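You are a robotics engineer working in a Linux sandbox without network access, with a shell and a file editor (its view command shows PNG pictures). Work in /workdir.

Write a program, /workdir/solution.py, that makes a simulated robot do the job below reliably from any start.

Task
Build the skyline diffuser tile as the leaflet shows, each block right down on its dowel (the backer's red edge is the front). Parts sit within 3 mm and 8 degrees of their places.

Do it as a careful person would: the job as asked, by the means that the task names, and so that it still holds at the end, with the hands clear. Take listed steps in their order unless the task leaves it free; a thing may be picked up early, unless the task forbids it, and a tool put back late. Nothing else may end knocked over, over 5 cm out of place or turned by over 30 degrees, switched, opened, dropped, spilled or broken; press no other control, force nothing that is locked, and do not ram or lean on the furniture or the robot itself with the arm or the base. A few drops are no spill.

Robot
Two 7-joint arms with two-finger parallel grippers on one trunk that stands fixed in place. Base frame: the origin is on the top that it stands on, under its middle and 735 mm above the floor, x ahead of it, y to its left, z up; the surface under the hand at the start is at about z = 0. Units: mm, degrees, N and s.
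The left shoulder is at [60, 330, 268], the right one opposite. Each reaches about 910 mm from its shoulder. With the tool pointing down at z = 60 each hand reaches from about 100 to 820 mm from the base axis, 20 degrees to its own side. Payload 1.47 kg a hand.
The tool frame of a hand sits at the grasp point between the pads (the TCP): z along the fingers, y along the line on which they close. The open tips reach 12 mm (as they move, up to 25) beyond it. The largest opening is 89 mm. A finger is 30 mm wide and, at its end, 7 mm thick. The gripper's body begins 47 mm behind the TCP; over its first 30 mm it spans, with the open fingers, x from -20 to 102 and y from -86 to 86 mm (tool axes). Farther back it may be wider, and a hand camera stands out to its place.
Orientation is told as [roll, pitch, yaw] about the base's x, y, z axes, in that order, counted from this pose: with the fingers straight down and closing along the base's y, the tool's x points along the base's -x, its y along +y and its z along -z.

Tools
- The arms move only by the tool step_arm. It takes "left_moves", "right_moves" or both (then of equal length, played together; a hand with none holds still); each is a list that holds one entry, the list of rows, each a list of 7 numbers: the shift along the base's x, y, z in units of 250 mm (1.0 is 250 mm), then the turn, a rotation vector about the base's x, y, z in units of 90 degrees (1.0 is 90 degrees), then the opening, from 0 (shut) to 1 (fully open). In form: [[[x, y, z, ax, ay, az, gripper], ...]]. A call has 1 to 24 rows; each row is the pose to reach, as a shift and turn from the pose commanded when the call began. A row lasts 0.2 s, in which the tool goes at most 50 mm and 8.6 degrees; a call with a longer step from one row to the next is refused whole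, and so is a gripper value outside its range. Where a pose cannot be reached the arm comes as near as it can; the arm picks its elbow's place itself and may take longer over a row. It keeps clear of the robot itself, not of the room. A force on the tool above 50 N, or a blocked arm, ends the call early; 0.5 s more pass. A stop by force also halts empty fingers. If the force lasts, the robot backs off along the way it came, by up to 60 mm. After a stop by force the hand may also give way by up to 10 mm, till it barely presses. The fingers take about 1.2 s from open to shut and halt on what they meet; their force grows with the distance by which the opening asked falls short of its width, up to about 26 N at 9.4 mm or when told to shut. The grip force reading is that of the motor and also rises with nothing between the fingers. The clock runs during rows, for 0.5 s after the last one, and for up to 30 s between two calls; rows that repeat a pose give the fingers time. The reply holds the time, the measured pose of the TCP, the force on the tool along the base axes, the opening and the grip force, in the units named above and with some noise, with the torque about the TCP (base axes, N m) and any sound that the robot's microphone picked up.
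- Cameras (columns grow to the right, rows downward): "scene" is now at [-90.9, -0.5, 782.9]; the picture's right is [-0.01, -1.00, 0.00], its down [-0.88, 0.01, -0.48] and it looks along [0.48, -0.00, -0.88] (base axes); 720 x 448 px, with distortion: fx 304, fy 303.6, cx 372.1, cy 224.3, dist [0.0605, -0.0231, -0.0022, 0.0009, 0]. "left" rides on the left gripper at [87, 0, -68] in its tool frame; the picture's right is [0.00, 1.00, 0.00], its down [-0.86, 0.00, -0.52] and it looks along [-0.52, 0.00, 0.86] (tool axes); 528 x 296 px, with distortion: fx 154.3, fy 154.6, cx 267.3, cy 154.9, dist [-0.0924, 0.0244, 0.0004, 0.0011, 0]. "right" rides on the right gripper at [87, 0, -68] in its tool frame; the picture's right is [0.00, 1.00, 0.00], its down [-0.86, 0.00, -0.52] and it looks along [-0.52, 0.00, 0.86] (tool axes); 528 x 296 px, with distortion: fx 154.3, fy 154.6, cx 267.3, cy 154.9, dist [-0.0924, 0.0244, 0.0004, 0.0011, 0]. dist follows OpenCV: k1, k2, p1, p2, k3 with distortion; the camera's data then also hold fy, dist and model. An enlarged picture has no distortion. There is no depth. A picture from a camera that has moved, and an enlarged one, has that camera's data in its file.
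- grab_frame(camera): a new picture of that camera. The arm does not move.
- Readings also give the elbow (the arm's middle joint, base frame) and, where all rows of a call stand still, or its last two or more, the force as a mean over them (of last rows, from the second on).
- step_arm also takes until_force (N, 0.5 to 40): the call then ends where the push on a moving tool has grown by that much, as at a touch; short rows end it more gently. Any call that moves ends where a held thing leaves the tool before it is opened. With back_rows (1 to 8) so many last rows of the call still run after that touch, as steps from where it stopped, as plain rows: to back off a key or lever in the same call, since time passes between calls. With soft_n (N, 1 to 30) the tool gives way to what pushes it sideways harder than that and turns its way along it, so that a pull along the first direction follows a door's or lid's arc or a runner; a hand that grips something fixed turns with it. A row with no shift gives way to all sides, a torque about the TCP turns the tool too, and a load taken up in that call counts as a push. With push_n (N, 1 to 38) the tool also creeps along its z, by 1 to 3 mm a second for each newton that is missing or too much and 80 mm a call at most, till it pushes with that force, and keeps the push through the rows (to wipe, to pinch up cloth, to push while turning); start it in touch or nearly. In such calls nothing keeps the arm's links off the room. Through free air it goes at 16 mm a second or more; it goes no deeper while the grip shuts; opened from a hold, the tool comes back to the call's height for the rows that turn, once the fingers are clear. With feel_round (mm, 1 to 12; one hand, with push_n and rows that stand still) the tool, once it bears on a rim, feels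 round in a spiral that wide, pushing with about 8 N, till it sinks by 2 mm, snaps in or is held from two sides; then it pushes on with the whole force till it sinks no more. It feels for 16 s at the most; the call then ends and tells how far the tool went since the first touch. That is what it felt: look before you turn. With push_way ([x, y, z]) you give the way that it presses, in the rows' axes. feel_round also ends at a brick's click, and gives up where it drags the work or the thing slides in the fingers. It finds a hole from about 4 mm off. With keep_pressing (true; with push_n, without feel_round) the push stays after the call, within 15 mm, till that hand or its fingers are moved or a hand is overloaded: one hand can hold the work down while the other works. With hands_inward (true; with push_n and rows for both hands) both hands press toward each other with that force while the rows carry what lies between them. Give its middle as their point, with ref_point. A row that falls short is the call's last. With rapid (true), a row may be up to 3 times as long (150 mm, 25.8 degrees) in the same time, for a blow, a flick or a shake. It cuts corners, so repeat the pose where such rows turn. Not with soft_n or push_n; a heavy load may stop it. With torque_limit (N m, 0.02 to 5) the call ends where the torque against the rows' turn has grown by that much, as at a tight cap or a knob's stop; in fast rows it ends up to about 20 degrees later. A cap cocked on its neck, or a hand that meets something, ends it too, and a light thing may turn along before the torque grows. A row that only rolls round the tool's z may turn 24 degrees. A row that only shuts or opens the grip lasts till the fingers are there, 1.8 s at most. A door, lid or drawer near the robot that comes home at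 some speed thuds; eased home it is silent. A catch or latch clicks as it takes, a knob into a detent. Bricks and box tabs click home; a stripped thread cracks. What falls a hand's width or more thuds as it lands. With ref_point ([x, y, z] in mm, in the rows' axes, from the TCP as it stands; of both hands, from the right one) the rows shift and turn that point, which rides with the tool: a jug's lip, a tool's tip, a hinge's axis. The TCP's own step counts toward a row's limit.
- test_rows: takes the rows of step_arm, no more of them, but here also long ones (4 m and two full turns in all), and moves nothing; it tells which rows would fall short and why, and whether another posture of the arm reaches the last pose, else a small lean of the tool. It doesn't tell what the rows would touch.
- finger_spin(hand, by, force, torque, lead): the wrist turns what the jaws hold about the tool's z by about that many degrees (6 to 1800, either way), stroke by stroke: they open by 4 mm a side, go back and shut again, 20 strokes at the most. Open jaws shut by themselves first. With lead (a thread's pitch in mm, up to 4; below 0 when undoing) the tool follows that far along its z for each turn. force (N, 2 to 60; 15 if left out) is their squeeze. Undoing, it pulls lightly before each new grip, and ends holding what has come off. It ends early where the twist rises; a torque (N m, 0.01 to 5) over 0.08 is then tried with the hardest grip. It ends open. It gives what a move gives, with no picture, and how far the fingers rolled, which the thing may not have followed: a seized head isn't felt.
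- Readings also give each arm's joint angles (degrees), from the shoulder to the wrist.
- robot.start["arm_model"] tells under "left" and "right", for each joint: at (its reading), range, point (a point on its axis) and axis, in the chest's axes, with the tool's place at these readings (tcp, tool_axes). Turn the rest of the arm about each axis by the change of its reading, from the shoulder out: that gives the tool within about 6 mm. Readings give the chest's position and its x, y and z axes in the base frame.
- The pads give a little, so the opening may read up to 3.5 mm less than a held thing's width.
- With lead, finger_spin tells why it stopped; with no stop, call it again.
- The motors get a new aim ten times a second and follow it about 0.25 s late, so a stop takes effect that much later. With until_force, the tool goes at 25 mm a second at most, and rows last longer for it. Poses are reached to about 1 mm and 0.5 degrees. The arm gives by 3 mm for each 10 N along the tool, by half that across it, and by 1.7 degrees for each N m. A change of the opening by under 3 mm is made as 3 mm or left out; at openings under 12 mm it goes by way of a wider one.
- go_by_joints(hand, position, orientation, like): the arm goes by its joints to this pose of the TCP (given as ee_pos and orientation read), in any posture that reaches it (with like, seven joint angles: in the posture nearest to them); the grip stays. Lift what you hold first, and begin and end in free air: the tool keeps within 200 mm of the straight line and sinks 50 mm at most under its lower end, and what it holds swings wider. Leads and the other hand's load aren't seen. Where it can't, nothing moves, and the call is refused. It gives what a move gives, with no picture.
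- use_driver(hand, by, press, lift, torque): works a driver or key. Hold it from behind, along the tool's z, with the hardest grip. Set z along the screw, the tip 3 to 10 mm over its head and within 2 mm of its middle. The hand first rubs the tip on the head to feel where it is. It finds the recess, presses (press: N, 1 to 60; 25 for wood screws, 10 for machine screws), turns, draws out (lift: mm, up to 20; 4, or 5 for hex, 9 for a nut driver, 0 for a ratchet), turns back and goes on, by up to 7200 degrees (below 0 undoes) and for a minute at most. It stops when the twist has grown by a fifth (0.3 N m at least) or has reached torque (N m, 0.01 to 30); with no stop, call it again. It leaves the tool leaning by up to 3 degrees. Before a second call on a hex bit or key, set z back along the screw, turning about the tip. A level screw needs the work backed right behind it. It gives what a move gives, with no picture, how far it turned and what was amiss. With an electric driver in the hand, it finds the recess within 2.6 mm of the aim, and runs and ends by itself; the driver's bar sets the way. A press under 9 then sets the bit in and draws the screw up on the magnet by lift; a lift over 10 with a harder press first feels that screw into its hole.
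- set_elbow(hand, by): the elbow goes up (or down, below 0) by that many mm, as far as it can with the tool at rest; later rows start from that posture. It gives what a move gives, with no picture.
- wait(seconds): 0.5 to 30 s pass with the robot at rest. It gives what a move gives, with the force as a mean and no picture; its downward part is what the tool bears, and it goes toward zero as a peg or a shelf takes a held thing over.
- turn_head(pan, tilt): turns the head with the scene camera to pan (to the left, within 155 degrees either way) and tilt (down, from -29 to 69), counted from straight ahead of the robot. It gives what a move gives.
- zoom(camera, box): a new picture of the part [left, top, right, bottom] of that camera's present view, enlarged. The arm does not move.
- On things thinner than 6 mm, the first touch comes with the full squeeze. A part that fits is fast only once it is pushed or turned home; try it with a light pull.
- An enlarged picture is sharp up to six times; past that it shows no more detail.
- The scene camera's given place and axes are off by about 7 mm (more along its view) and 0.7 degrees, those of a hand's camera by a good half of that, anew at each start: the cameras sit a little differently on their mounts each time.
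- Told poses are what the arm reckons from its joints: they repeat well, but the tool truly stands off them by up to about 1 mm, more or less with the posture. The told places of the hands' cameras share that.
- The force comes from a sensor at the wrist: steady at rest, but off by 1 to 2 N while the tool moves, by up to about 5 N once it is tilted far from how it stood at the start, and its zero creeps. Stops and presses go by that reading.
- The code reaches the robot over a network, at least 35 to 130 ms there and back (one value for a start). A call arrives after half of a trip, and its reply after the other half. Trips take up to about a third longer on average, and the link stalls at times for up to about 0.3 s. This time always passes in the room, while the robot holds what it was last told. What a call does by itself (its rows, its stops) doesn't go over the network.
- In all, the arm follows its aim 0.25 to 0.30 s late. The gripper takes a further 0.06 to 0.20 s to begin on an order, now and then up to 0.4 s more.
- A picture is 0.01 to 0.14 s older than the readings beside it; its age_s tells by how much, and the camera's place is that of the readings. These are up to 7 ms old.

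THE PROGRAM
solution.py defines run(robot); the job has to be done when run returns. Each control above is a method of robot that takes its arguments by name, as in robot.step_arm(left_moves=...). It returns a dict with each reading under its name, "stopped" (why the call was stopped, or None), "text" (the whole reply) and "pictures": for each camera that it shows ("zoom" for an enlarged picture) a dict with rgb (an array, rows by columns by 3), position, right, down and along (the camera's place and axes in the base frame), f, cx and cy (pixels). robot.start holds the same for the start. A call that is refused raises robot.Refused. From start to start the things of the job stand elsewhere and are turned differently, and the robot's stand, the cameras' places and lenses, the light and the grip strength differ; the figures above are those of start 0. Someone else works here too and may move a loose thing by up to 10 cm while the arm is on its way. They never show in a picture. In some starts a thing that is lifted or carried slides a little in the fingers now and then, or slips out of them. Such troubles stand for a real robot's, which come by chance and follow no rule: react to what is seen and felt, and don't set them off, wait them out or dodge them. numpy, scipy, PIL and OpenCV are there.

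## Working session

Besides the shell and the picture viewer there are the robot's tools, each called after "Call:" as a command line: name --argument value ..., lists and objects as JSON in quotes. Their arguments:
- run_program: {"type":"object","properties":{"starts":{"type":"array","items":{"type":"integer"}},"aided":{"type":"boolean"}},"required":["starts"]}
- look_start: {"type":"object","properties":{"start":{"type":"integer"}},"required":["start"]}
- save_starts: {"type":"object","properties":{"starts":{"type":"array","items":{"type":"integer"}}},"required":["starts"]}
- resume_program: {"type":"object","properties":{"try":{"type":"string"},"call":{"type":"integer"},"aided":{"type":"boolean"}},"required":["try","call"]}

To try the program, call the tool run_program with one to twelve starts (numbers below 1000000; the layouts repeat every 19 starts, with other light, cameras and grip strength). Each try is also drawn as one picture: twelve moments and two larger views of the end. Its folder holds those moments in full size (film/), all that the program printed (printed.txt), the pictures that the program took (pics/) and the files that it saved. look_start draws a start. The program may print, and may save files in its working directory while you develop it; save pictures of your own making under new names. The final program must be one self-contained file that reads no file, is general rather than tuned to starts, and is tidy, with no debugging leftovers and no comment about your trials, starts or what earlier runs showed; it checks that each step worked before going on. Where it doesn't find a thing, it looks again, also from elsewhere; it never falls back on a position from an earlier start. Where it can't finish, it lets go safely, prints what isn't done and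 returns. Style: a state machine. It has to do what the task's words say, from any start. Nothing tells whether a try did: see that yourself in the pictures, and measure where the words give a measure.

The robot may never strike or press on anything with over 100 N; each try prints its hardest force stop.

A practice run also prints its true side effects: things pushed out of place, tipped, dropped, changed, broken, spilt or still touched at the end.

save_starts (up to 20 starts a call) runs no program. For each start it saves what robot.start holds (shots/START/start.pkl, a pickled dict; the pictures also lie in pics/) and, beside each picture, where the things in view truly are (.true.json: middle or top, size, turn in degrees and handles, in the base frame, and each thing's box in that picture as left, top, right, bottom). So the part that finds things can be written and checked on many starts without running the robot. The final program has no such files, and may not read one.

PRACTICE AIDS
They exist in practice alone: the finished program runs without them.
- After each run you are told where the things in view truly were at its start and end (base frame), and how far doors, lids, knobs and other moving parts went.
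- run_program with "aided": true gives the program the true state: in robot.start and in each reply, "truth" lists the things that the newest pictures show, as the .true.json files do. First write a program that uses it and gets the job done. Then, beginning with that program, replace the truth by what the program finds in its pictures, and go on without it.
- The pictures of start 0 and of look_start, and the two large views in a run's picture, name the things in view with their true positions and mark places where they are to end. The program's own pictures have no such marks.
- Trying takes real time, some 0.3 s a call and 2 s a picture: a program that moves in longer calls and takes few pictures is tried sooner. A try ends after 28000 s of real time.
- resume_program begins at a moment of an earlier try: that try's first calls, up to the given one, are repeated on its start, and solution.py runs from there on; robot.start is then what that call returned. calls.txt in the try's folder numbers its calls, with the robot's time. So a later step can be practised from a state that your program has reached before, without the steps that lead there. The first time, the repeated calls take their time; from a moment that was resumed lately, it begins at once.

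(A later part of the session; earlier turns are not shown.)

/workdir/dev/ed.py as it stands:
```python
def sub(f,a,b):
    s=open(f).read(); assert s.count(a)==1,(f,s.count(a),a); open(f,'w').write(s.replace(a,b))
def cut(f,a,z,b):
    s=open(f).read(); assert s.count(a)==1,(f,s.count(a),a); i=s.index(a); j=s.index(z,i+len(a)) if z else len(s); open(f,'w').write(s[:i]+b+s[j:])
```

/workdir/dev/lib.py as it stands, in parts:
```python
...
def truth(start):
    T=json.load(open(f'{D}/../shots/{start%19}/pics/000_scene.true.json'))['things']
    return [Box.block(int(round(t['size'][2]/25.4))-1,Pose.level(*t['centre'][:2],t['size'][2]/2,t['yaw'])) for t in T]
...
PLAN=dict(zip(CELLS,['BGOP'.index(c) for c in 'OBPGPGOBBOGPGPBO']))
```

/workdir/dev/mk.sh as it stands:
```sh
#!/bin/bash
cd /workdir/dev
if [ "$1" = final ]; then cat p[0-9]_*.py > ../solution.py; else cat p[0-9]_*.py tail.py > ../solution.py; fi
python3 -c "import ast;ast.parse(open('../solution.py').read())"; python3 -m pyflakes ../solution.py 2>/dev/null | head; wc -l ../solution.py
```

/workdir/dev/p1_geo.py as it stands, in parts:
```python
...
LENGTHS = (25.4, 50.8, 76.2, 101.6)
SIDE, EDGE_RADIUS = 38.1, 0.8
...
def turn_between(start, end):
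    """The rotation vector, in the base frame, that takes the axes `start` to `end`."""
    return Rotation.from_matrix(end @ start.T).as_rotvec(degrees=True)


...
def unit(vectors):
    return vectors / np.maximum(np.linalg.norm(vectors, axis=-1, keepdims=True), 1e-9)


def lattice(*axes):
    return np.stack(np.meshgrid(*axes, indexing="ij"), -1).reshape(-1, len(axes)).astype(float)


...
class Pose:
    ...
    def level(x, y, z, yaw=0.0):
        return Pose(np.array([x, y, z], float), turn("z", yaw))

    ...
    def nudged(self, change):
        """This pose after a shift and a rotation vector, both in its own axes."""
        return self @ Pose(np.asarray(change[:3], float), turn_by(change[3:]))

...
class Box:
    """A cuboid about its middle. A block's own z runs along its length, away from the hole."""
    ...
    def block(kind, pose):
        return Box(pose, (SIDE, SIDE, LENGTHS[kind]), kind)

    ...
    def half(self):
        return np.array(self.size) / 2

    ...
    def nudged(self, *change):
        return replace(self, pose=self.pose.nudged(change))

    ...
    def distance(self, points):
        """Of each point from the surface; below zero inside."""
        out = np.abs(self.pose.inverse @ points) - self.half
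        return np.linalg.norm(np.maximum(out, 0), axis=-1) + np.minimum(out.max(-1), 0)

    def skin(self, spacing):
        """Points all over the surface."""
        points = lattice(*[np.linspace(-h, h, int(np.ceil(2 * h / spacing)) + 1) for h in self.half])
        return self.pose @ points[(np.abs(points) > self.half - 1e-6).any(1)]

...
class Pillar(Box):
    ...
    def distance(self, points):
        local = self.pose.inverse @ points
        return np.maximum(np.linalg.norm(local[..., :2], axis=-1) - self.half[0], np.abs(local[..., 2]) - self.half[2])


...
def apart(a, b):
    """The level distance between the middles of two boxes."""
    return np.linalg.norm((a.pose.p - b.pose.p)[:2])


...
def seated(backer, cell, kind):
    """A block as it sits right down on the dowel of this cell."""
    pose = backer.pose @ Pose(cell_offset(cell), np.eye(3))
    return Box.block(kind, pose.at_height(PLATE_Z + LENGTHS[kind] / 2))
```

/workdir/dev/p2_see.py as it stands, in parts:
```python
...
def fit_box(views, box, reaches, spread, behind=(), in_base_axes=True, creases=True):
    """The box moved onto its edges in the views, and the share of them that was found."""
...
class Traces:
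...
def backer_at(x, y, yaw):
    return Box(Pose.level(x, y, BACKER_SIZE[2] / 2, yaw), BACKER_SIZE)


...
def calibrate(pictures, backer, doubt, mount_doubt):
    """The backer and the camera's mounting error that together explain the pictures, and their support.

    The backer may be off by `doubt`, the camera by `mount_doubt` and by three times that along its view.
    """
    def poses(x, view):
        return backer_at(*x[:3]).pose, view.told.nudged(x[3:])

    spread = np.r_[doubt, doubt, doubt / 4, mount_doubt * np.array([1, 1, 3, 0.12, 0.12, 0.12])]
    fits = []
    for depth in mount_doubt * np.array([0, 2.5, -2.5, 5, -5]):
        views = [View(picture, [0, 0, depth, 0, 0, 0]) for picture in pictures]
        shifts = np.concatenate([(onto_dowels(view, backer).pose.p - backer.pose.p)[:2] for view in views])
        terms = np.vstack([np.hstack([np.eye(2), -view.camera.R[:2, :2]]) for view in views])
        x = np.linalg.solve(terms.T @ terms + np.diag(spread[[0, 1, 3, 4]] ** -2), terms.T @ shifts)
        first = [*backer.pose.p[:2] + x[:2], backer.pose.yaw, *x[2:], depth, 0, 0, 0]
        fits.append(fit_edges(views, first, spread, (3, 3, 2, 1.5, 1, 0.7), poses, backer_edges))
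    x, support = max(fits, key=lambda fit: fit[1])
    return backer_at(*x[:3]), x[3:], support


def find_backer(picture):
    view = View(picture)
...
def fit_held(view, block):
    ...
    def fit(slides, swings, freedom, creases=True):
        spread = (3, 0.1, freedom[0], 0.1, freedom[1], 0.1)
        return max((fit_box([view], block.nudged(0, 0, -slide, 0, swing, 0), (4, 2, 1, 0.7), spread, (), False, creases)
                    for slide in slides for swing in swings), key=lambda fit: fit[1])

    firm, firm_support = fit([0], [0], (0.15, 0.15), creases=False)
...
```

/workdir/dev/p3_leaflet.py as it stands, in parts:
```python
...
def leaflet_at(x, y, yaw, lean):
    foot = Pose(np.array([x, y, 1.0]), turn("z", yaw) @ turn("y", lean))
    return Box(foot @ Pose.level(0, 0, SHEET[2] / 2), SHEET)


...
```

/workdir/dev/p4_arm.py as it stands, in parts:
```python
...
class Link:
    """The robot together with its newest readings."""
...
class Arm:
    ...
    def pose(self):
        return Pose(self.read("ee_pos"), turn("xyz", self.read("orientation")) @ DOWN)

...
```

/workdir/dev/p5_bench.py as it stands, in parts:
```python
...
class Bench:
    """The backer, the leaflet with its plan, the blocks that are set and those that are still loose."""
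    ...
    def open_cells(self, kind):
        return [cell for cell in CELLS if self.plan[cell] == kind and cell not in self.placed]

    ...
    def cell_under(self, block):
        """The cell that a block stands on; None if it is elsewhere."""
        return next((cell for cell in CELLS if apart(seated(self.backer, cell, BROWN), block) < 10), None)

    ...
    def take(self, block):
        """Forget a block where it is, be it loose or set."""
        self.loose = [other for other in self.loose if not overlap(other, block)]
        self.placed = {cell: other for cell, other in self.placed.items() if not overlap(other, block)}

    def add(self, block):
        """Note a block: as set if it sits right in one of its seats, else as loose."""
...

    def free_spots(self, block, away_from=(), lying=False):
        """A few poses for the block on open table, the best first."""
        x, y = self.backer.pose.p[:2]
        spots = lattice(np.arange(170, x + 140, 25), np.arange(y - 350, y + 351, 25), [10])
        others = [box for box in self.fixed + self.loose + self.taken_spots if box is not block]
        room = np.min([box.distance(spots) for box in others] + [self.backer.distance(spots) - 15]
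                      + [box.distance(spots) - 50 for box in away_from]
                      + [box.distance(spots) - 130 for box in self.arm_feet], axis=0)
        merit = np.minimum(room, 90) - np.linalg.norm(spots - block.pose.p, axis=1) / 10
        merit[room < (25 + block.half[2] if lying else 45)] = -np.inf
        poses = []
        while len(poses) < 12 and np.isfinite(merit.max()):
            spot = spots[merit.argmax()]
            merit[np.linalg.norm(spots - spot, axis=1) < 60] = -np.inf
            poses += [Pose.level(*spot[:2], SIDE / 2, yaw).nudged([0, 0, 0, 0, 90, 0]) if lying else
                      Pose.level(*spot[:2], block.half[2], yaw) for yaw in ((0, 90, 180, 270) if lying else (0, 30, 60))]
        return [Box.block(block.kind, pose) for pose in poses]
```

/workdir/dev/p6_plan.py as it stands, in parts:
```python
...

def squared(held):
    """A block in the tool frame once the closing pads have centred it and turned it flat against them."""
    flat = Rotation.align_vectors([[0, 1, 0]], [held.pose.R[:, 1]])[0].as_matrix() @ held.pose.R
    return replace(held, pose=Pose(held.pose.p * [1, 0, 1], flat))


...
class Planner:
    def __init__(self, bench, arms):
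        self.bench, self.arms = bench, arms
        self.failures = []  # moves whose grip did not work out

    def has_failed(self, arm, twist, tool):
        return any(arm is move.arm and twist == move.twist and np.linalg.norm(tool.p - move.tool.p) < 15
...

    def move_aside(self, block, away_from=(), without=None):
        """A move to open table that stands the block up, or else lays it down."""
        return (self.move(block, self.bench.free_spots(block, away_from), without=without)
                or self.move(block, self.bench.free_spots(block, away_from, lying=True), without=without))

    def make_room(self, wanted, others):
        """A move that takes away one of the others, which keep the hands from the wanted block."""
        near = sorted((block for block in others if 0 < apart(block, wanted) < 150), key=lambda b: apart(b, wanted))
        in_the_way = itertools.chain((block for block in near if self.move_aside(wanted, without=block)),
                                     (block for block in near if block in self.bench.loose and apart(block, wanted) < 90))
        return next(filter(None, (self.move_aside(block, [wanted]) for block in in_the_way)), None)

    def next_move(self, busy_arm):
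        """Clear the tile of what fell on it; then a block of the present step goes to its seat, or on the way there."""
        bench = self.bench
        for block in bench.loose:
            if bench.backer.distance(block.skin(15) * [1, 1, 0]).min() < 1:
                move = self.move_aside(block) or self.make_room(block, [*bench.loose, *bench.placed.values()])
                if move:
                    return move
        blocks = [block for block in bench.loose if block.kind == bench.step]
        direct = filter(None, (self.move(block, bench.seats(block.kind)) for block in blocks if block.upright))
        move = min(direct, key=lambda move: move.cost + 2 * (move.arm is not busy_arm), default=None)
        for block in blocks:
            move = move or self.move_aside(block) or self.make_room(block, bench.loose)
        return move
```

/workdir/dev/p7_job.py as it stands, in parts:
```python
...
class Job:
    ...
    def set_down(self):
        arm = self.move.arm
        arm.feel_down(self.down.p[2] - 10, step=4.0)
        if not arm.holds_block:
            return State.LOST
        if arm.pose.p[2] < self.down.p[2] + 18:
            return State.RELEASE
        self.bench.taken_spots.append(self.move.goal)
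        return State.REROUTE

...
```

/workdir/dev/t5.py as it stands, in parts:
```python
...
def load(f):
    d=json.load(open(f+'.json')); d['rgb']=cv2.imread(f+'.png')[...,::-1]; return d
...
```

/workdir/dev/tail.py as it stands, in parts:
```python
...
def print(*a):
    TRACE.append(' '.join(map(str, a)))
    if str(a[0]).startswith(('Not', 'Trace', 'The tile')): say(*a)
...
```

Call:
run_program --starts '[1,3,5,8]' --aided true

```text
start 1: the program ran to its end; ended at 841 s after 441 calls; force stops 0; side effects: none; picture: runs/016_start1/film.png
truly, at the start (base frame, mm): three-inch tile block middle [380.0, 271.0, 38.0], turned -88.0 degrees; one-inch tile block middle [287.0, 176.0, 13.0], turned -95.0 degrees; four-inch tile block middle [562.0, 200.0, 51.0], turned -86.0 degrees; two-inch tile block middle [201.0, 132.0, 25.0], turned -100.0 degrees; four-inch tile block middle [422.0, -270.0, 51.0], turned -118.0 degrees; two-inch tile block middle [203.0, -222.0, 25.0], turned 66.0 degrees; three-inch tile block middle [182.0, -114.0, 38.0], turned -102.0 degrees; one-inch tile block middle [247.0, -150.0, 13.0], turned -101.0 degrees; one-inch tile block middle [380.0, 145.0, 13.0], turned -90.0 degrees; three-inch tile block middle [310.0, 357.0, 38.0], turned -78.0 degrees; two-inch tile block middle [444.0, 154.0, 25.0], turned -105.0 degrees; four-inch tile block middle [499.0, 312.0, 51.0], turned -103.0 degrees; two-inch tile block middle [391.0, -192.0, 25.0], turned -127.0 degrees; four-inch tile block middle [482.0, -347.0, 51.0], turned -104.0 degrees; one-inch tile block middle [318.0, -185.0, 13.0], turned -92.0 degrees; three-inch tile block middle [195.0, -341.0, 38.0], turned 31.0 degrees
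truly, at the end (base frame, mm): three-inch tile block middle [404.0, 62.0, 50.0], turned -97.0 degrees; one-inch tile block middle [327.0, 70.0, 25.0], turned -97.0 degrees; four-inch tile block middle [283.0, 36.0, 63.0], turned -97.0 degrees; two-inch tile block middle [289.0, 75.0, 37.0], turned -96.0 degrees; four-inch tile block middle [314.0, -46.0, 63.0], turned -97.0 degrees; two-inch tile block middle [318.0, -8.0, 37.0], turned 83.0 degrees; three-inch tile block middle [275.0, -42.0, 50.0], turned -97.0 degrees; one-inch tile block middle [280.0, -3.0, 25.0], turned -97.0 degrees; one-inch tile block middle [400.0, 22.0, 25.0], turned -97.0 degrees; three-inch tile block middle [323.0, 32.0, 50.0], turned -97.0 degrees; two-inch tile block middle [362.0, 27.0, 37.0], turned -97.0 degrees; four-inch tile block middle [366.0, 66.0, 63.0], turned -97.0 degrees; two-inch tile block middle [391.0, -55.0, 37.0], turned -97.0 degrees; four-inch tile block middle [396.0, -16.0, 63.0], turned -97.0 degrees; one-inch tile block middle [353.0, -50.0, 25.0], turned -96.0 degrees; three-inch tile block middle [357.0, -12.0, 50.0], turned -7.0 degrees
The tile is built: all sixteen blocks are down on their dowels.
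placed 16 real 714 cpu 87 63:carry>lost 65:choose>search 157:carry>lost 159:choose>search 215:grip>approach 217:approach>choose 266:carry>lost 268:choose>search

start 3: the program ran to its end; ended at 308 s after 184 calls; force stops 0; side effects: none; picture: runs/016_start3/film.png
truly, at the start (base frame, mm): three-inch tile block middle [450.0, 251.0, 38.0], turned -77.0 degrees; one-inch tile block middle [292.0, 166.0, 13.0], turned -125.0 degrees; four-inch tile block middle [515.0, 208.0, 51.0], turned -75.0 degrees; two-inch tile block middle [249.0, 276.0, 25.0], turned -102.0 degrees; four-inch tile block middle [429.0, -244.0, 51.0], turned -82.0 degrees; two-inch tile block middle [103.0, -159.0, 25.0], turned -91.0 degrees; three-inch tile block middle [180.0, -140.0, 38.0], turned -97.0 degrees; one-inch tile block middle [260.0, -193.0, 13.0], turned -115.0 degrees; one-inch tile block middle [355.0, 175.0, 13.0], turned -97.0 degrees; three-inch tile block middle [473.0, 330.0, 38.0], turned 69.0 degrees; two-inch tile block middle [428.0, 169.0, 25.0], turned -108.0 degrees; four-inch tile block middle [589.0, 228.0, 51.0], turned -72.0 degrees; two-inch tile block middle [424.0, -170.0, 25.0], turned -103.0 degrees; four-inch tile block middle [389.0, -307.0, 51.0], turned -110.0 degrees; one-inch tile block middle [329.0, -171.0, 13.0], turned -105.0 degrees; three-inch tile block middle [249.0, -311.0, 38.0], turned -165.0 degrees
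truly, at the end (base frame, mm): three-inch tile block middle [450.0, 251.0, 38.0], turned -77.0 degrees; one-inch tile block middle [296.0, 335.0, 19.0], turned -90.0 degrees; four-inch tile block middle [515.0, 208.0, 51.0], turned -75.0 degrees; two-inch tile block middle [249.0, 276.0, 25.0], turned -102.0 degrees; four-inch tile block middle [429.0, -244.0, 51.0], turned -82.0 degrees; two-inch tile block middle [103.0, -159.0, 25.0], turned -91.0 degrees; three-inch tile block middle [180.0, -140.0, 38.0], turned -97.0 degrees; one-inch tile block middle [280.0, -2.0, 25.0], turned -97.0 degrees; one-inch tile block middle [327.0, 71.0, 25.0], turned -96.0 degrees; three-inch tile block middle [473.0, 330.0, 38.0], turned 69.0 degrees; two-inch tile block middle [428.0, 169.0, 25.0], turned -108.0 degrees; four-inch tile block middle [589.0, 228.0, 51.0], turned -72.0 degrees; two-inch tile block middle [424.0, -170.0, 25.0], turned -103.0 degrees; four-inch tile block middle [389.0, -307.0, 51.0], turned -110.0 degrees; one-inch tile block middle [353.0, -49.0, 25.0], turned -97.0 degrees; three-inch tile block middle [249.0, -311.0, 38.0], turned -165.0 degrees
Not finished: there is no way to a place for the block in the hand. Blocks still to set: 1 brown one-inch, 4 grey two-inch, 4 orange three-inch, 4 pale four-inch.
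placed 3 real 270 cpu 24 61:carry>lost 63:choose>search 159:set_down>reroute 164:set_down>reroute 169:set_down>reroute 174:set_down>reroute 179:set_down>reroute

start 5: the program ran to its end; ended at 1942 s after 1199 calls; force stops 0; side effects: none; picture: runs/016_start5/film.png
truly, at the start (base frame, mm): three-inch tile block middle [376.0, 263.0, 38.0], turned -89.0 degrees; one-inch tile block middle [164.0, 165.0, 13.0], turned -62.0 degrees; four-inch tile block middle [443.0, 237.0, 51.0], turned -85.0 degrees; two-inch tile block middle [170.0, 242.0, 25.0], turned -95.0 degrees; four-inch tile block middle [453.0, -201.0, 51.0], turned -59.0 degrees; two-inch tile block middle [276.0, -228.0, 25.0], turned -68.0 degrees; three-inch tile block middle [347.0, -247.0, 38.0], turned -88.0 degrees; one-inch tile block middle [234.0, -147.0, 13.0], turned -81.0 degrees; one-inch tile block middle [307.0, 198.0, 13.0], turned -68.0 degrees; three-inch tile block middle [322.0, 400.0, 38.0], turned -68.0 degrees; two-inch tile block middle [426.0, 179.0, 25.0], turned -91.0 degrees; four-inch tile block middle [486.0, 365.0, 51.0], turned -77.0 degrees; two-inch tile block middle [385.0, -169.0, 25.0], turned 44.0 degrees; four-inch tile block middle [462.0, -311.0, 51.0], turned -77.0 degrees; one-inch tile block middle [305.0, -165.0, 13.0], turned -93.0 degrees; three-inch tile block middle [197.0, -301.0, 38.0], turned -80.0 degrees
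truly, at the end (base frame, mm): three-inch tile block middle [376.0, 263.0, 38.0], turned -89.0 degrees; one-inch tile block middle [327.0, 70.0, 25.0], turned -97.0 degrees; four-inch tile block middle [443.0, 237.0, 51.0], turned -85.0 degrees; two-inch tile block middle [170.0, 242.0, 25.0], turned -95.0 degrees; four-inch tile block middle [453.0, -201.0, 51.0], turned -59.0 degrees; two-inch tile block middle [276.0, -228.0, 25.0], turned -68.0 degrees; three-inch tile block middle [347.0, -247.0, 38.0], turned -88.0 degrees; one-inch tile block middle [279.0, -3.0, 25.0], turned -96.0 degrees; one-inch tile block middle [295.0, 212.0, 19.0], turned 180.0 degrees; three-inch tile block middle [322.0, 400.0, 38.0], turned -68.0 degrees; two-inch tile block middle [426.0, 179.0, 25.0], turned -91.0 degrees; four-inch tile block middle [486.0, 365.0, 51.0], turned -77.0 degrees; two-inch tile block middle [385.0, -169.0, 25.0], turned 44.0 degrees; four-inch tile block middle [462.0, -311.0, 51.0], turned -77.0 degrees; one-inch tile block middle [353.0, -51.0, 25.0], turned -97.0 degrees; three-inch tile block middle [197.0, -301.0, 38.0], turned -80.0 degrees
Not finished: there were too many setbacks. Blocks still to set: 1 brown one-inch, 4 grey two-inch, 4 orange three-inch, 4 pale four-inch.
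placed 3 real 1536 cpu 112 39:grip>approach 41:approach>choose 71:carry>lost 73:choose>search 164:carry>lost 166:choose>search 255:carry>lost 257:choose>search

start 8: the program ran to its end; ended at 1846 s after 1139 calls; force stops 0; side effects: none; picture: runs/016_start8/film.png
truly, at the start (base frame, mm): three-inch tile block middle [384.0, 250.0, 38.0], turned 173.0 degrees; one-inch tile block middle [247.0, 229.0, 13.0], turned -84.0 degrees; four-inch tile block middle [472.0, 265.0, 51.0], turned -95.0 degrees; two-inch tile block middle [172.0, 195.0, 25.0], turned -131.0 degrees; four-inch tile block middle [409.0, -263.0, 51.0], turned 21.0 degrees; two-inch tile block middle [313.0, -310.0, 25.0], turned 84.0 degrees; three-inch tile block middle [320.0, -240.0, 38.0], turned -85.0 degrees; one-inch tile block middle [168.0, -140.0, 13.0], turned -110.0 degrees; one-inch tile block middle [283.0, 158.0, 13.0], turned -75.0 degrees; three-inch tile block middle [336.0, 333.0, 38.0], turned -115.0 degrees; two-inch tile block middle [447.0, 201.0, 25.0], turned -103.0 degrees; four-inch tile block middle [454.0, 345.0, 51.0], turned -132.0 degrees; two-inch tile block middle [378.0, -179.0, 25.0], turned -92.0 degrees; four-inch tile block middle [387.0, -374.0, 51.0], turned -82.0 degrees; one-inch tile block middle [294.0, -127.0, 13.0], turned -88.0 degrees; three-inch tile block middle [217.0, -351.0, 38.0], turned -121.0 degrees
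truly, at the end (base frame, mm): three-inch tile block middle [384.0, 250.0, 38.0], turned 173.0 degrees; one-inch tile block middle [326.0, 71.0, 25.0], turned -97.0 degrees; four-inch tile block middle [472.0, 265.0, 51.0], turned -95.0 degrees; two-inch tile block middle [172.0, 195.0, 25.0], turned -131.0 degrees; four-inch tile block middle [409.0, -263.0, 51.0], turned 21.0 degrees; two-inch tile block middle [313.0, -310.0, 25.0], turned 84.0 degrees; three-inch tile block middle [320.0, -240.0, 38.0], turned -85.0 degrees; one-inch tile block middle [279.0, -3.0, 25.0], turned -97.0 degrees; one-inch tile block middle [370.0, 160.0, 19.0], turned 90.0 degrees; three-inch tile block middle [336.0, 333.0, 38.0], turned -115.0 degrees; two-inch tile block middle [447.0, 201.0, 25.0], turned -103.0 degrees; four-inch tile block middle [454.0, 345.0, 51.0], turned -132.0 degrees; two-inch tile block middle [378.0, -179.0, 25.0], turned -92.0 degrees; four-inch tile block middle [387.0, -374.0, 51.0], turned -82.0 degrees; one-inch tile block middle [352.0, -50.0, 25.0], turned -96.0 degrees; three-inch tile block middle [217.0, -351.0, 38.0], turned -121.0 degrees
Not finished: there were too many setbacks. Blocks still to set: 1 brown one-inch, 4 grey two-inch, 4 orange three-inch, 4 pale four-inch.
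placed 3 real 1440 cpu 114 62:carry>lost 64:choose>search 154:carry>lost 156:choose>search 239:carry>lost 241:choose>search
```

```bash
cd /workdir/runs; for s in 3 5 8; do echo == $s; grep -v "approach->GRIP\|seat->RELEASE" 016_start$s/trace.txt | sed -n '8,34p' | cut -c1-210; done; grep -A3 INJ 016_start1/trace.txt | grep -v lost | cut -c1-200;  grep "search->" 016_start1/trace.txt | cut -c1-200
```

```text
== 3
   INJECTED [285.7  17.8 101.7]
61 t100 cpu0.0 carry->LOST  
63 t103 cpu0.0 lost->CHOOSE  
63 t103 cpu0.0 choose->SEARCH left k0 [292.3 166.9  12.7] up1.0 tilt0 g1.2 c3.3 -> (3, 2) 
76 t131 cpu4.6 search->CHOOSE  miss[0, 0, 0, 0] ['fallen k0 n4 [307.8  13.   38.5] ax[0.9 0.4 0. ]']
76 t131 cpu0.6 choose->APPROACH right k0 [307.8  13.   38.5] up0.0 tilt27 g5.2 c15.5 -> [170.   85.4  19.1] 
88 t153 cpu0.2 aim->SET_DOWN held [-0.1 -0.  -1.4] [-0.   0.5 -0. ] 
89 t156 cpu0.0 set_down->RELEASE off [0.3 0.4 0.9] 
91 t159 cpu0.9 choose->APPROACH right k0 [ 327.4 -171.2   12.7] up1.0 tilt0 g1.2 c3.0 -> (1, 3) 
105 t183 cpu0.2 aim->SEAT held [-0.1 -0.1  0.2] [ 0.  -0.2  0. ] ['tile[-0.4  1.1] -0.15 s0.91']
108 t189 cpu0.6 choose->APPROACH right k0 [ 258.6 -192.2   12.7] up1.0 tilt0 g1.2 c5.5 -> (3, 2) 
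122 t211 cpu0.2 aim->SEAT held [-0.2 -0.  -0.2] [ 0.  -0.1 -0. ] ['tile[0.7 0.3] -0.08 s0.99']
126 t219 cpu0.6 choose->APPROACH left k0 [170.   85.4  19.1] up0.0 tilt0 g0.4 c2.3 -> [170.   85.4  19.1] 
139 t243 cpu0.2 aim->SET_DOWN held [-0.1  0.  -0.1] [-0.  -0.2 -0. ] 
140 t246 cpu0.0 set_down->RELEASE off [ 0.1 -0.2 -0.3] 
142 t249 cpu0.5 choose->APPROACH left k0 [170.   85.4  19.1] up0.0 tilt0 g0.4 c2.3 -> [170.   85.4  19.1] 
   INJECTED [178.4  93.9  53.2]
158 t269 cpu0.2 aim->SET_DOWN held [-1.5 -0.   0.1] [0. 0. 0.] 
159 t271 cpu0.0 set_down->REROUTE off [ 0.3 -0.1 18. ] 
159 t271 cpu0.0 reroute->CARRY left k0 [170.1  84.9  19.1] up0.0 tilt0 g0.4 c2.3 -> [345.  235.4  19.1] 
163 t276 cpu0.2 aim->SET_DOWN held [-0.9 -0.   0.1] [0. 0. 0.] 
164 t278 cpu0.0 set_down->REROUTE off [ 0.4  0.  18.4] 
164 t278 cpu0.0 reroute->CARRY left k0 [170.1  84.9  19.1] up0.0 tilt0 g0.4 c2.3 -> [270.  185.4  19.1] 
168 t282 cpu0.2 aim->SET_DOWN held [-0.1 -0.   0.1] [0. 0. 0.] 
169 t284 cpu0.0 set_down->REROUTE off [ 0.4 -0.4 19.3] 
169 t284 cpu0.0 reroute->CARRY left k0 [170.1  84.9  19.1] up0.0 tilt0 g0.4 c2.3 -> [345.  360.4  19.1] 
173 t289 cpu0.2 aim->SET_DOWN held [ 0.  -0.   0.1] [0. 0. 0.] 
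== 5
41 t66 cpu2.7 choose->APPROACH left k0 [ 233.2 -146.3   12.7] up1.0 tilt0 g1.2 c4.6 -> (3, 2) 
53 t88 cpu0.2 aim->SEAT held [-0.9  0.1  0.5] [ 0.   0.2 -0. ] ['tile[0.4 0.1] -0.07 s0.92']
56 t94 cpu1.9 choose->APPROACH left k0 [324.8 266.4  12.7] up1.0 tilt0 g2.0 c5.6 -> (2, 0) 
   INJECTED [325.3  95.  127.5]
71 t122 cpu0.0 carry->LOST  
73 t126 cpu0.0 lost->CHOOSE  
73 t126 cpu0.0 choose->SEARCH left k0 [324.2 266.8  12.7] up1.0 tilt0 g2.0 c5.4 -> (2, 0) 
   REFUSED go_by_joints it found no way there; nothing moved
87 t155 cpu6.1 search->CHOOSE  miss[0, 0, 0, 0] ['fallen k0 n4 [335.2  81.8  42.6] ax[ 0.9 -0.3 -0.2]']
87 t155 cpu0.5 choose->APPROACH left k0 [335.2  81.8  42.6] up-0.2 tilt39 g2.6 c13.9 -> [170.   61.2  19.1] 
98 t174 cpu0.2 aim->SET_DOWN held [0.1 0.  0.4] [ 0.  -0.1  0. ] 
99 t178 cpu0.0 set_down->RELEASE off [0.2 0.5 0.7] 
101 t182 cpu1.5 choose->APPROACH right k0 [ 305.1 -164.5   12.7] up1.0 tilt0 g2.4 c5.1 -> (1, 3) 
115 t214 cpu0.2 aim->SEAT held [-0.1 -0.2 -0.3] [-0.  -0.1  0. ] ['tile[0.1 0.4] -0.03 s0.90']
118 t220 cpu0.8 choose->APPROACH right k0 [163.3 167.3  12.7] up1.0 tilt0 g1.2 c5.3 -> (2, 0) 
131 t241 cpu0.2 aim->SEAT held [ 0.5 -0.2 -0. ] [-0. -0.  0.] ['tile[ 0.3 -0.3] 0.02 s0.99']
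134 t247 cpu0.6 choose->APPROACH left k0 [169.6  62.3  19.1] up0.0 tilt0 g0.4 c1.3 -> [170.   86.2  19.1] 
147 t274 cpu0.2 aim->SET_DOWN held [ 0.6 -0.   0.2] [0. 0. 0.] 
148 t277 cpu0.0 set_down->RELEASE off [ 0.1 -0.3  0.5] 
150 t280 cpu1.8 choose->APPROACH left k0 [170.   86.2  19.1] up0.0 tilt30 g2.3 c25.2 -> [295.  211.2  12.7] 
   INJECTED [285.4 183.8  72. ]
164 t305 cpu0.0 carry->LOST  
166 t309 cpu0.0 lost->CHOOSE  
166 t309 cpu0.0 choose->SEARCH left k0 [170.   85.7  19.1] up0.0 tilt30 g2.3 c25.3 -> [295.  211.2  12.7] 
177 t338 cpu9.0 search->CHOOSE  miss[0, 0, 0, 0] ['fallen k0 n4 [272.5 192.9  19.1] ax[ 0.2  1.  -0. ]']
177 t338 cpu1.2 choose->APPROACH left k0 [272.5 192.9  19.1] up-0.0 tilt0 g0.4 c3.4 -> [295.  211.2  19.1] 
189 t358 cpu0.2 aim->SET_DOWN held [0.2 0.  0.3] [-0.  -0.1 -0. ] 
== 8
   INJECTED [331.1  85.5  89.1]
62 t99 cpu0.0 carry->LOST  
64 t103 cpu0.0 lost->CHOOSE  
64 t103 cpu0.0 choose->SEARCH left k0 [282.6 158.3  12.7] up1.0 tilt0 g1.2 c3.1 -> (2, 0) 
77 t131 cpu6.3 search->CHOOSE  miss[0, 0, 0, 0] ['fallen k0 n4 [334.2 175.3  19.1] ax[-0.4  0.9 -0. ]']
77 t131 cpu1.3 choose->APPROACH left k0 [ 166.9 -138.9   12.7] up1.0 tilt0 g1.2 c4.6 -> (3, 2) 
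89 t151 cpu0.2 aim->SEAT held [ 0.8 -0.  -0.4] [-0.  -0.2  0. ] ['tile[0.9 0.7] -0.07 s0.88']
92 t157 cpu0.8 choose->APPROACH right k0 [247.2 229.3  12.7] up1.0 tilt0 g1.2 c6.1 -> (2, 0) 
106 t182 cpu0.2 aim->SEAT held [ 0.7 -0.1 -0.5] [-0. -0.  0.] ['tile[ 0.7 -0.6] 0.07 s0.95']
109 t188 cpu0.4 choose->APPROACH left k0 [334.2 175.   19.1] up-0.0 tilt15 g0.6 c6.2 -> [370.  160.   19.1] 
123 t212 cpu0.2 aim->SET_DOWN held [-0.1 -0.   1.7] [0.  0.1 0. ] 
124 t214 cpu0.0 set_down->RELEASE off [ 0.3  0.  -0.1] 
126 t218 cpu0.2 choose->APPROACH left k0 [370.  160.   19.1] up0.0 tilt0 g1.0 c1.8 -> [370.  160.   19.1] 
138 t239 cpu0.2 aim->SET_DOWN held [-0.4  0.  -0.1] [-0.  0. -0.] 
139 t242 cpu0.0 set_down->RELEASE off [ 0.  -0.  -0.2] 
141 t245 cpu0.1 choose->APPROACH left k0 [370.  160.   19.1] up0.0 tilt0 g1.0 c1.7 -> [370.  160.   19.1] 
   INJECTED [377.  171.   62.4]
   STOP step_arm stopped in row 3 (left hand): the held thing left the tool; the commanded pose is now the measured one
154 t265 cpu0.0 carry->LOST  
156 t269 cpu0.0 lost->CHOOSE  
156 t269 cpu0.0 choose->SEARCH left k0 [369.9 159.8  19.1] up0.0 tilt0 g1.0 c1.7 -> [370.  160.   19.1] 
167 t297 cpu9.4 search->CHOOSE  miss[0, 0, 0, 0] ['fallen k0 n4 [373.5 167.5  19.1] ax[ 0. -1.  0.]', 'FLIPPED']
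167 t297 cpu0.1 choose->APPROACH left k0 [373.5 167.5  19.1] up-0.0 tilt0 g1.0 c2.3 -> [370.  160.   19.1] 
178 t315 cpu0.2 aim->SET_DOWN held [-0.3  0.   0.6] [-0.   0.2 -0. ] 
179 t318 cpu0.0 set_down->RELEASE off [-0.1 -0.4 -0.4] 
181 t321 cpu0.1 choose->APPROACH left k0 [370.  160.   19.1] up0.0 tilt0 g1.0 c1.7 -> [370.  160.   19.1] 
193 t339 cpu0.2 aim->SET_DOWN held [-0.2  0.   0. ] [-0.   0.2 -0. ] 
   INJECTED [331.3  86.9  88.4]
63 t107 cpu0.0 carry->LOST  
65 t111 cpu0.0 choose->SEARCH left k0 [287.5 176.   12.7] up1.0 tilt0 g1.2 c3.2 -> (2, 0) 
--
   INJECTED [400.  -59.1 120.1]
157 t275 cpu0.0 carry->LOST  
159 t279 cpu0.0 choose->SEARCH right k1 [ 391.1 -192.8   25.4] up1.0 tilt0 g1.0 c2.4 -> (0, 3) 
--
   INJECTED [409.5  91.5 158.8]
266 t496 cpu0.0 carry->LOST  
268 t500 cpu0.0 choose->SEARCH left k2 [380.2 271.8  38.1] up1.0 tilt0 g0.0 c1.2 -> (0, 0) 
75 t126 cpu5.5 search->CHOOSE  miss[0, 0, 0, 0] 
172 t310 cpu6.2 search->CHOOSE  miss[0, 0, 0, 0] ['fallen k1 n4 [ 387.8 -126.5   19.1] ax[-0.8  0.6 -0. ]', 'FLIPPED']
281 t526 cpu5.6 search->CHOOSE  miss[0, 0, 0, 0] ['fallen k2 n4 [409.4  90.8  59.1] ax[ 0.  0. -1.]', 'FLIPPED']
```

```bash
cd /workdir/dev; python3 - <<'EOF'
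from ed import *
cut('p5_bench.py','    def free_spots(',None,'''    def free_spots(self, block, away_from=(), lying=False):
        """The block in a few poses at each of a few spots of open table, the best spots first."""
        x, y = self.backer.pose.p[:2]
        spots = lattice(np.arange(170, x + 140, 25), np.arange(y - 400, y + 401, 25), [10])
        others = [box for box in self.fixed + self.loose + self.taken_spots if box is not block]
        room = np.min([box.distance(spots) for box in others] + [self.backer.distance(spots) - 15]
                      + [box.distance(spots) - 50 for box in away_from]
                      + [box.distance(spots) - 110 for box in self.arm_feet], axis=0)
        merit = np.minimum(room, 90) - np.linalg.norm(spots - block.pose.p, axis=1) / 10
        merit[room < (max(25 + block.half[2], 45) if lying else 45)] = -np.inf
        poses = []
        for _ in range(4 if block.upright else 8):
            if np.isfinite(merit.max()):
                spot = spots[merit.argmax(), :2]
                merit[np.linalg.norm(spots[:, :2] - spot, axis=1) < 60] = -np.inf
                if lying:
                    poses += [Pose.level(*spot, SIDE / 2, yaw).nudged([0, 0, 0, 0, 90, 0]) for yaw in range(0, 360, 45)]
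                else:
                    poses += [Pose.level(*spot, block.half[2], yaw) for yaw in (0, 30, 60)]
        return [Box.block(block.kind, pose) for pose in poses]
''')
cut('p6_plan.py','    def move_aside(','    def make_room(','''    def move_aside(self, block, away_from=()):
        """A move that stands the block on open table, or else lays it where it can be stood up from."""
        bench = self.bench
        move = self.move(block, bench.free_spots(block, away_from))
        if move or block.upright or not self.can_take(block):
            return move
        for goal in bench.free_spots(block, away_from, lying=True):
            if not any(np.abs(goal.corners - other.corners).max() < 10 for other in self.laid):
                move = self.move(block, [goal])
                if move and self.move(goal, bench.free_spots(block), without=block):
                    self.laid.append(goal)
                    return move

    def can_take(self, block, without=None):
        """Whether a hand could take the block away, be it only to lay it down."""
        return self.move(block, self.bench.free_spots(block, lying=not block.upright), without=without) is not None

''')
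sub('p6_plan.py','if self.move_aside(wanted, without=block))','if self.can_take(wanted, without=block))')
sub('p6_plan.py','''        self.failures = []  # moves whose grip did not work out
''','''        self.failures = []  # moves whose grip did not work out
        self.laid = []  # blocks as they have been laid down on the way to standing
''')
sub('p2_see.py','''        return max((fit_box([view], block.nudged(0, 0, -slide, 0, swing, 0), (4, 2, 1, 0.7), spread, (), False, creases)
                    for slide in slides for swing in swings), key=lambda fit: fit[1])
''','''        starts = [block.nudged(*slide * down, 0, swing, 0) for slide in slides for swing in swings]
        return max((fit_box([view], start, (4, 2, 1, 0.7), spread, in_base_axes=False, creases=creases)
                    for start in starts), key=lambda fit: fit[1])

    down = -unit(block.pose.R[2] * [1, 0, 1])
''')
sub('p2_see.py','''key=lambda fit: fit[1])

    down = -unit(block.pose.R[2] * [1, 0, 1])

''','''key=lambda fit: fit[1])

    down = -unit(block.pose.R[2] * [1, 0, 1])
''')
sub('p7_job.py','if arm.pose.p[2] < self.down.p[2] + 18:','if arm.pose.p[2] < self.down.p[2] + 22 or self.tries["reroute"] > 2:')
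EOF
cat > t12.py <<'EOF'
from lib import *
class R: pass
import sys
for seed in range(int(sys.argv[1]),int(sys.argv[2])):
    rng=np.random.default_rng(seed); lay=seed%19
    r=R(); r.start=pickle.load(open(f'../shots/{lay}/start.pkl','rb')); link=Link(r); arms=[Arm(link,'left'),Arm(link,'right')]
    T=truth(lay); C=np.mean([t.pose.p for t in T],0); b=Bench(arms); P=Planner(b,arms)
    bx,by={9:(239,11),10:(339,-89)}.get(lay,(339,11))
    b.backer=backer_at(bx,by,-6.5); b.leaflet=leaflet_at(bx+170,by-40,-4,30); b.plan=PLAN; b.loose=list(T)
    k=seed%4; n=4*k+rng.integers(0,4)
    order=sorted(T,key=lambda t:(t.kind,rng.random()))
    for t in order[:n]: b.loose.remove(t); c=b.open_cells(t.kind)[0]; b.placed[c]=seated(b.backer,c,t.kind)
    t=order[n]; b.loose.remove(t)
    for _ in range(999):
        p=t.pose.p[:2]+(b.backer.pose.p[:2]-t.pose.p[:2])*rng.random()+rng.normal(size=2)*60
        ud=k<2 and rng.random()<.3
        f=Box.block(k,Pose.level(*p,LENGTHS[k]/2 if ud else SIDE/2,rng.random()*360).nudged([0,0,0,0,180 if ud else 90,0]))
        if min(o.distance(f.skin(8)).min() for o in b.fixed+b.loose)>.5 and b.backer.distance(f.skin(8)).min()>3: break
    b.loose.append(f); out=[]; t0=time.time(); m=None
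    while b.step==k and len(out)<12:
        m=P.next_move(m and m.arm)
        if not m: out.append('FAIL'); break
        b.take(m.block); c=b.cell_under(m.goal); b.add(m.goal)
        if not c: out.append(f'{m.arm.name[0]}{m.twist or ""}k{m.block.kind} {m.block.pose.R[2,2]:.0f}>{m.goal.pose.R[2,2]:.0f} c{m.cost:.0f}')
    print(seed,lay,'k',k,n,f.pose.p[:2].round(),round(time.time()-t0),out,flush=True)
EOF
(timeout 560 python3 t12.py 0 20 > /tmp/o1 & timeout 560 python3 t12.py 20 40 > /tmp/o2; wait); cat /tmp/o1 /tmp/o2
```

```text
0 0 k 0 3 [374. 162.] 8 ['lk0 -1>0 c25', 'rk0 0>1 c24']
1 1 k 1 5 [453. -78.] 5 ['rk1 0>0 c3', 'rk1 0>1 c22']
2 2 k 2 11 [ 310. -142.] 2 ['rk2 0>1 c20']
3 3 k 3 15 [ 414. -113.] 1 ['rk3 0>1 c25']
4 4 k 0 2 [ 379. -119.] 7 ['rk1 1>1 c4', 'rk0 0>0 c6', 'rk0 0>1 c23']
5 5 k 1 6 [ 269. -139.] 1 ['rk1 0>1 c19']
6 6 k 2 9 [436. 470.] 7 ['lk2 0>0 c15', 'lk2 0>1 c31']
7 7 k 3 15 [ 324. -182.] 1 ['rk3 0>1 c22']
8 8 k 0 2 [203.  20.] 3 ['rk0 0>1 c23']
20 1 k 0 3 [ 291. -198.] 10 ['rk0 0>0 c3', 'lk0 0>1 c25']
21 2 k 1 5 [ 168. -103.] 10 ['lk1 0>0 c4', 'lk1 0>1 c19']
22 3 k 2 11 [ 127. -146.] 4 ['lk2 0>0 c10', 'rk2 0>1 c21']
23 4 k 3 12 [437. 200.] 2 ['lk3 0>1 c22']
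24 5 k 0 1 [ 319. -156.] 2 ['rk0 0>1 c19']
25 6 k 1 6 [337. 226.] 17 ['lk1 -1>0 c22', 'rk1 0>1 c23']
26 7 k 2 11 [201. -27.] 2 ['rk2 0>1 c22']
27 8 k 3 12 [ 385. -347.] 1 ['rk3 0>1 c27']
```

```bash
cd /workdir/dev; sed -i 's/        b.take(m.block); c=b.cell_under(m.goal); b.add(m.goal)$/        b.take(m.block); c=b.cell_under(m.goal); b.add(m.goal)\n        if len(sys.argv)>3: print("  ",round(time.time()-t0),m.block.kind,m.block.pose.p,m.goal.pose.p,round(m.cost),flush=True)/; s/    b.loose.append(f); out/    if len(sys.argv)>3: print(f.kind,f.pose.p,f.pose.R[:,2],[(x.kind,*x.pose.p[:2].round().tolist()) for x in b.loose],flush=True)\n    b.loose.append(f); out/' t12.py; (timeout -s INT 100 python3 t12.py 9 10 v 2>&1 | tail -22 | cut -c1-400 > /tmp/o1 & timeout -s INT 100 python3 t12.py 28 29 v 2>&1 | tail -22| cut -c1-400 > /tmp/o2; wait); cat /tmp/o1 /tmp/o2
```

```text
1 [174.15 151.16  25.4 ] [ 0. -0. -1.] [(2, 255.0, 266.0), (3, 334.0, 253.0), (3, 301.0, -259.0), (1, 22.0, -185.0), (2, 216.0, -251.0), (2, 336.0, 315.0), (3, 458.0, 236.0), (1, 331.0, -175.0), (3, 326.0, -324.0), (2, 245.0, -342.0)]
   1 1 [ 331.  -175.    25.5] [217.25  -6.3   37.4 ] 1
   2 1 [  22.  -185.    25.5] [260.75  28.3   37.4 ] 13
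   65 2 [255. 266.  38.] [270.  261.   38.1] 5
Traceback (most recent call last):
  File "/workdir/dev/t12.py", line 22, in <module>
    m=P.next_move(m and m.arm)
  File "<string>", line 1379, in next_move
  File "<string>", line 1351, in move_aside
  File "<string>", line 1329, in move
  File "<string>", line 1310, in grips
  File "<string>", line 1190, in clearance
  File "<string>", line 148, in distance
KeyboardInterrupt
0 [155.85 219.52  19.05] [-0.99  0.13  0.  ] [(2, 255.0, 266.0), (3, 334.0, 253.0), (1, 122.0, 167.0), (3, 301.0, -259.0), (1, 22.0, -185.0), (2, 216.0, -251.0), (0, 293.0, 167.0), (2, 336.0, 315.0), (1, 354.0, 164.0), (3, 458.0, 236.0), (1, 331.0, -175.0), (3, 326.0, -324.0), (2, 245.0, -342.0)]
   1 0 [293.  167.   12.5] [270.  186.   12.7] 25
   2 0 [270.  186.   12.7] [226.15  71.8   24.7 ] 8
   5 1 [122.  167.   25.5] [270.  186.   25.4] 11
   64 2 [255. 266.  38.] [270.  261.   38.1] 5
Traceback (most recent call last):
  File "/workdir/dev/t12.py", line 22, in <module>
    m=P.next_move(m and m.arm)
  File "<string>", line 1379, in next_move
  File "<string>", line 1351, in move_aside
  File "<string>", line 1338, in move
  File "<string>", line 1295, in best_goal
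  File "<string>", line 1269, in route
  File "<string>", line 96, in along
  File "<string>", line 41, in turn_between
  File "scipy/spatial/transform/_rotation.pyx", line 1151, in scipy.spatial.transform._rotation.Rotation.from_matrix
KeyboardInterrupt
```

```bash
cd /workdir/dev; python3 - <<'EOF'
from ed import *
cut('p6_plan.py','    def move_aside(','    def can_take(','''    def move_aside(self, block, away_from=()):
        """A move that stands the block on open table, or else lays it down, best so that it can then be stood up."""
        bench = self.bench
        move = self.move(block, bench.free_spots(block, away_from))
        if move or block.upright:
            return move
        goals = [goal for goal in bench.free_spots(block, away_from, lying=True)
                 if not any(lie_alike(goal, other, 40) for other in [block, *self.laid])]
        moves = []
        while len(moves) < 10 and (move := self.move(block, goals)):
            moves.append(move)
            if self.move(move.goal, bench.free_spots(block), without=block):
                moves = [move]
                break
            goals = [goal for goal in goals if not lie_alike(goal, move.goal, 150)]
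        self.laid += [move.goal for move in moves[:1]]
        return moves[0] if moves else None

''')
sub('p6_plan.py','''def squared(''','''def lie_alike(a, b, reach):
    return apart(a, b) < reach and a.pose.R[:, 2] @ b.pose.R[:, 2] > 0.95


def squared(''')
sub('p1_geo.py','return Rotation.from_matrix(end @ start.T).as_rotvec(degrees=True)','return np.degrees(cv2.Rodrigues(end @ start.T)[0].ravel())')
sub('p6_plan.py','move = move or self.move_aside(block) or self.make_room(block, bench.loose)','move = move or self.move_aside(block) or self.make_room(block, bench.loose)')
EOF
python3 - <<'EOF'
import numpy as np,cv2
from scipy.spatial.transform import Rotation as R
for a in (179.9999,180,179.9,179,1e-4,0.01,90):
    e=0
    for r in R.random(200,random_state=1):
        M=R.from_rotvec(r.apply([0,0,a]),degrees=True).as_matrix(); v=cv2.Rodrigues(M)[0]; e=max(e,np.abs(cv2.Rodrigues(v)[0]-M).max())
    print(a,e)
EOF
(timeout 560 python3 t12.py 9 28 > /tmp/o1 & timeout 560 python3 t12.py 28 48 > /tmp/o2; wait); cat /tmp/o1 /tmp/o2
```

```text
179.9999 3.473317141435006e-06
180 1.3931267785205481e-08
179.9 1.7774670624248756e-13
179 1.3322676295501878e-14
0.0001 1.7366498315460242e-06
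0.01 9.342002269419752e-13
90 4.649058915617843e-16
9 9 k 1 5 [174. 151.] 40 ['rk1 -1>0 c22', 'rk1 0>0 c5', 'rk1 0>1 c21']
10 10 k 2 11 [ 317. -280.] 4 ['rk2 0>1 c19']
11 11 k 3 12 [416. 172.] 2 ['lk3 0>1 c23']
12 12 k 0 2 [342. 128.] 1 ['lk0 0>1 c23']
13 13 k 1 7 [366. 131.] 1 ['lk1 0>1 c24']
14 14 k 2 8 [ 173. -142.] 3 ['rk2 0>1 c19']
15 15 k 3 15 [514. 290.] 0 ['lk3 0>1 c23']
16 16 k 0 2 [326. 171.] 3 ['lk0 0>0 c2', 'rk0 0>1 c23']
17 17 k 1 6 [428. 161.] 6 ['lk1 0>0 c2', 'lk1 0>1 c22']
18 18 k 2 11 [ 334. -225.] 1 ['lk2 0>1 c28']
19 0 k 3 14 [ 400. -166.] 2 ['rk3 0>1 c23']
20 1 k 0 3 [ 291. -198.] 3 ['rk0 0>0 c3', 'lk0 0>1 c25']
21 2 k 1 5 [ 168. -103.] 6 ['lk1 0>0 c3', 'lk1 0>1 c23']
22 3 k 2 11 [ 127. -146.] 3 ['lk2 0>0 c9', 'rk2 0>1 c22']
23 4 k 3 12 [437. 200.] 2 ['lk3 0>1 c22']
24 5 k 0 1 [ 319. -156.] 2 ['rk0 0>1 c19']
25 6 k 1 6 [337. 226.] 14 ['lk1 -1>0 c21', 'l150k1 0>1 c29']
26 7 k 2 11 [201. -27.] 2 ['rk2 0>1 c22']
27 8 k 3 12 [ 385. -347.] 1 ['rk3 0>1 c27']
28 9 k 0 2 [156. 220.] 268 ['lk0 1>1 c25', 'l150k1 1>1 c11', 'rk0 0>0 c11', 'lk0 0>0 c3', 'lk0 0>0 c3', 'rk0 0>0 c10', 'lk0 0>0 c5', 'lk0 0>0 c4', 'lk0 0>0 c4', 'lk0 0>0 c3', 'lk0 0>0 c5', 'lk0 0>0 c10']
29 10 k 1 7 [ 316. -228.] 1 ['lk1 0>1 c28']
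30 11 k 2 8 [ 339. -126.] 12 ['rk2 0>1 c25']
31 12 k 3 14 [438. 128.] 1 ['rk3 0>1 c22']
32 13 k 0 3 [ 147. -112.] 3 ['rk0 0>1 c24']
33 14 k 1 7 [ 197. -250.] 2 ['rk1 0>1 c23']
34 15 k 2 8 [376. 223.] 5 ['lk2 0>0 c6', 'lk2 0>1 c22']
35 16 k 3 12 [ 360. -280.] 1 ['rk3 0>1 c22']
36 17 k 0 1 [ 150. -143.] 6 ['lk0 -1>0 c26', 'rk0 0>1 c23']
37 18 k 1 4 [ 429. -143.] 10 ['rk1 -1>0 c21', 'lk1 0>1 c27']
38 0 k 2 8 [196. 118.] 4 ['rk2 0>0 c3', 'rk2 0>1 c25']
39 1 k 3 15 [ 401. -172.] 0 ['rk3 0>1 c18']
40 2 k 0 2 [390. 140.] 2 ['lk0 0>1 c24']
41 3 k 1 6 [245. 235.] 10 ['lk1 -1>0 c19', 'lk1 0>1 c28']
42 4 k 2 8 [431. 303.] 23 ['lk2 0>0 c5', 'lk2 0>1 c25']
43 5 k 3 14 [ 333. -267.] 2 ['rk3 0>1 c17']
44 6 k 0 2 [415. 142.] 31 ['rk1 1>1 c1', 'lk1 1>1 c1', 'lk3 1>1 c0', 'rk0 -1>0 c27', 'lk0 0>0 c3', 'lk0 0>0 c6', 'lk0 0>1 c19']
45 7 k 1 7 [307. 160.] 1 ['lk1 0>1 c21']
46 8 k 2 10 [ 305. -156.] 1 ['rk2 0>1 c19']
47 9 k 3 12 [371. 318.] 1 ['lk3 0>1 c18']
```

```bash
cd /workdir/dev; python3 - <<'EOF'
from ed import *
sub('p5_bench.py','np.arange(170, x + 140, 25)','np.arange(145, x + 230, 25)')
sub('p6_plan.py','''        self.laid += [move.goal for move in moves[:1]]
        return moves[0] if moves else None
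''','''        if moves:
            move = max(moves, key=lambda move: apart(move.goal, block))
            self.laid.append(move.goal)
            return move
''')
EOF
(timeout 200 python3 t12.py 28 29 > /tmp/o1 & timeout 200 python3 t12.py 44 45 > /tmp/o2; wait); cat /tmp/o1 /tmp/o2; sed -i 's/^INJECT = .*/INJECT = {2: 0.93, 10: 0.85, 17: 0.95, 22: 0.9}/' tail.py; ./mk.sh
```

```text
28 9 k 0 2 [156. 220.] 40 ['lk0 1>1 c25', 'l150k1 1>1 c11', 'rk0 0>0 c15', 'lk0 0>1 c37']
44 6 k 0 2 [415. 142.] 10 ['rk1 1>1 c1', 'lk1 1>1 c1', 'lk3 1>1 c0', 'rk0 -1>0 c28', 'rk0 0>1 c26']
1861 ../solution.py
```

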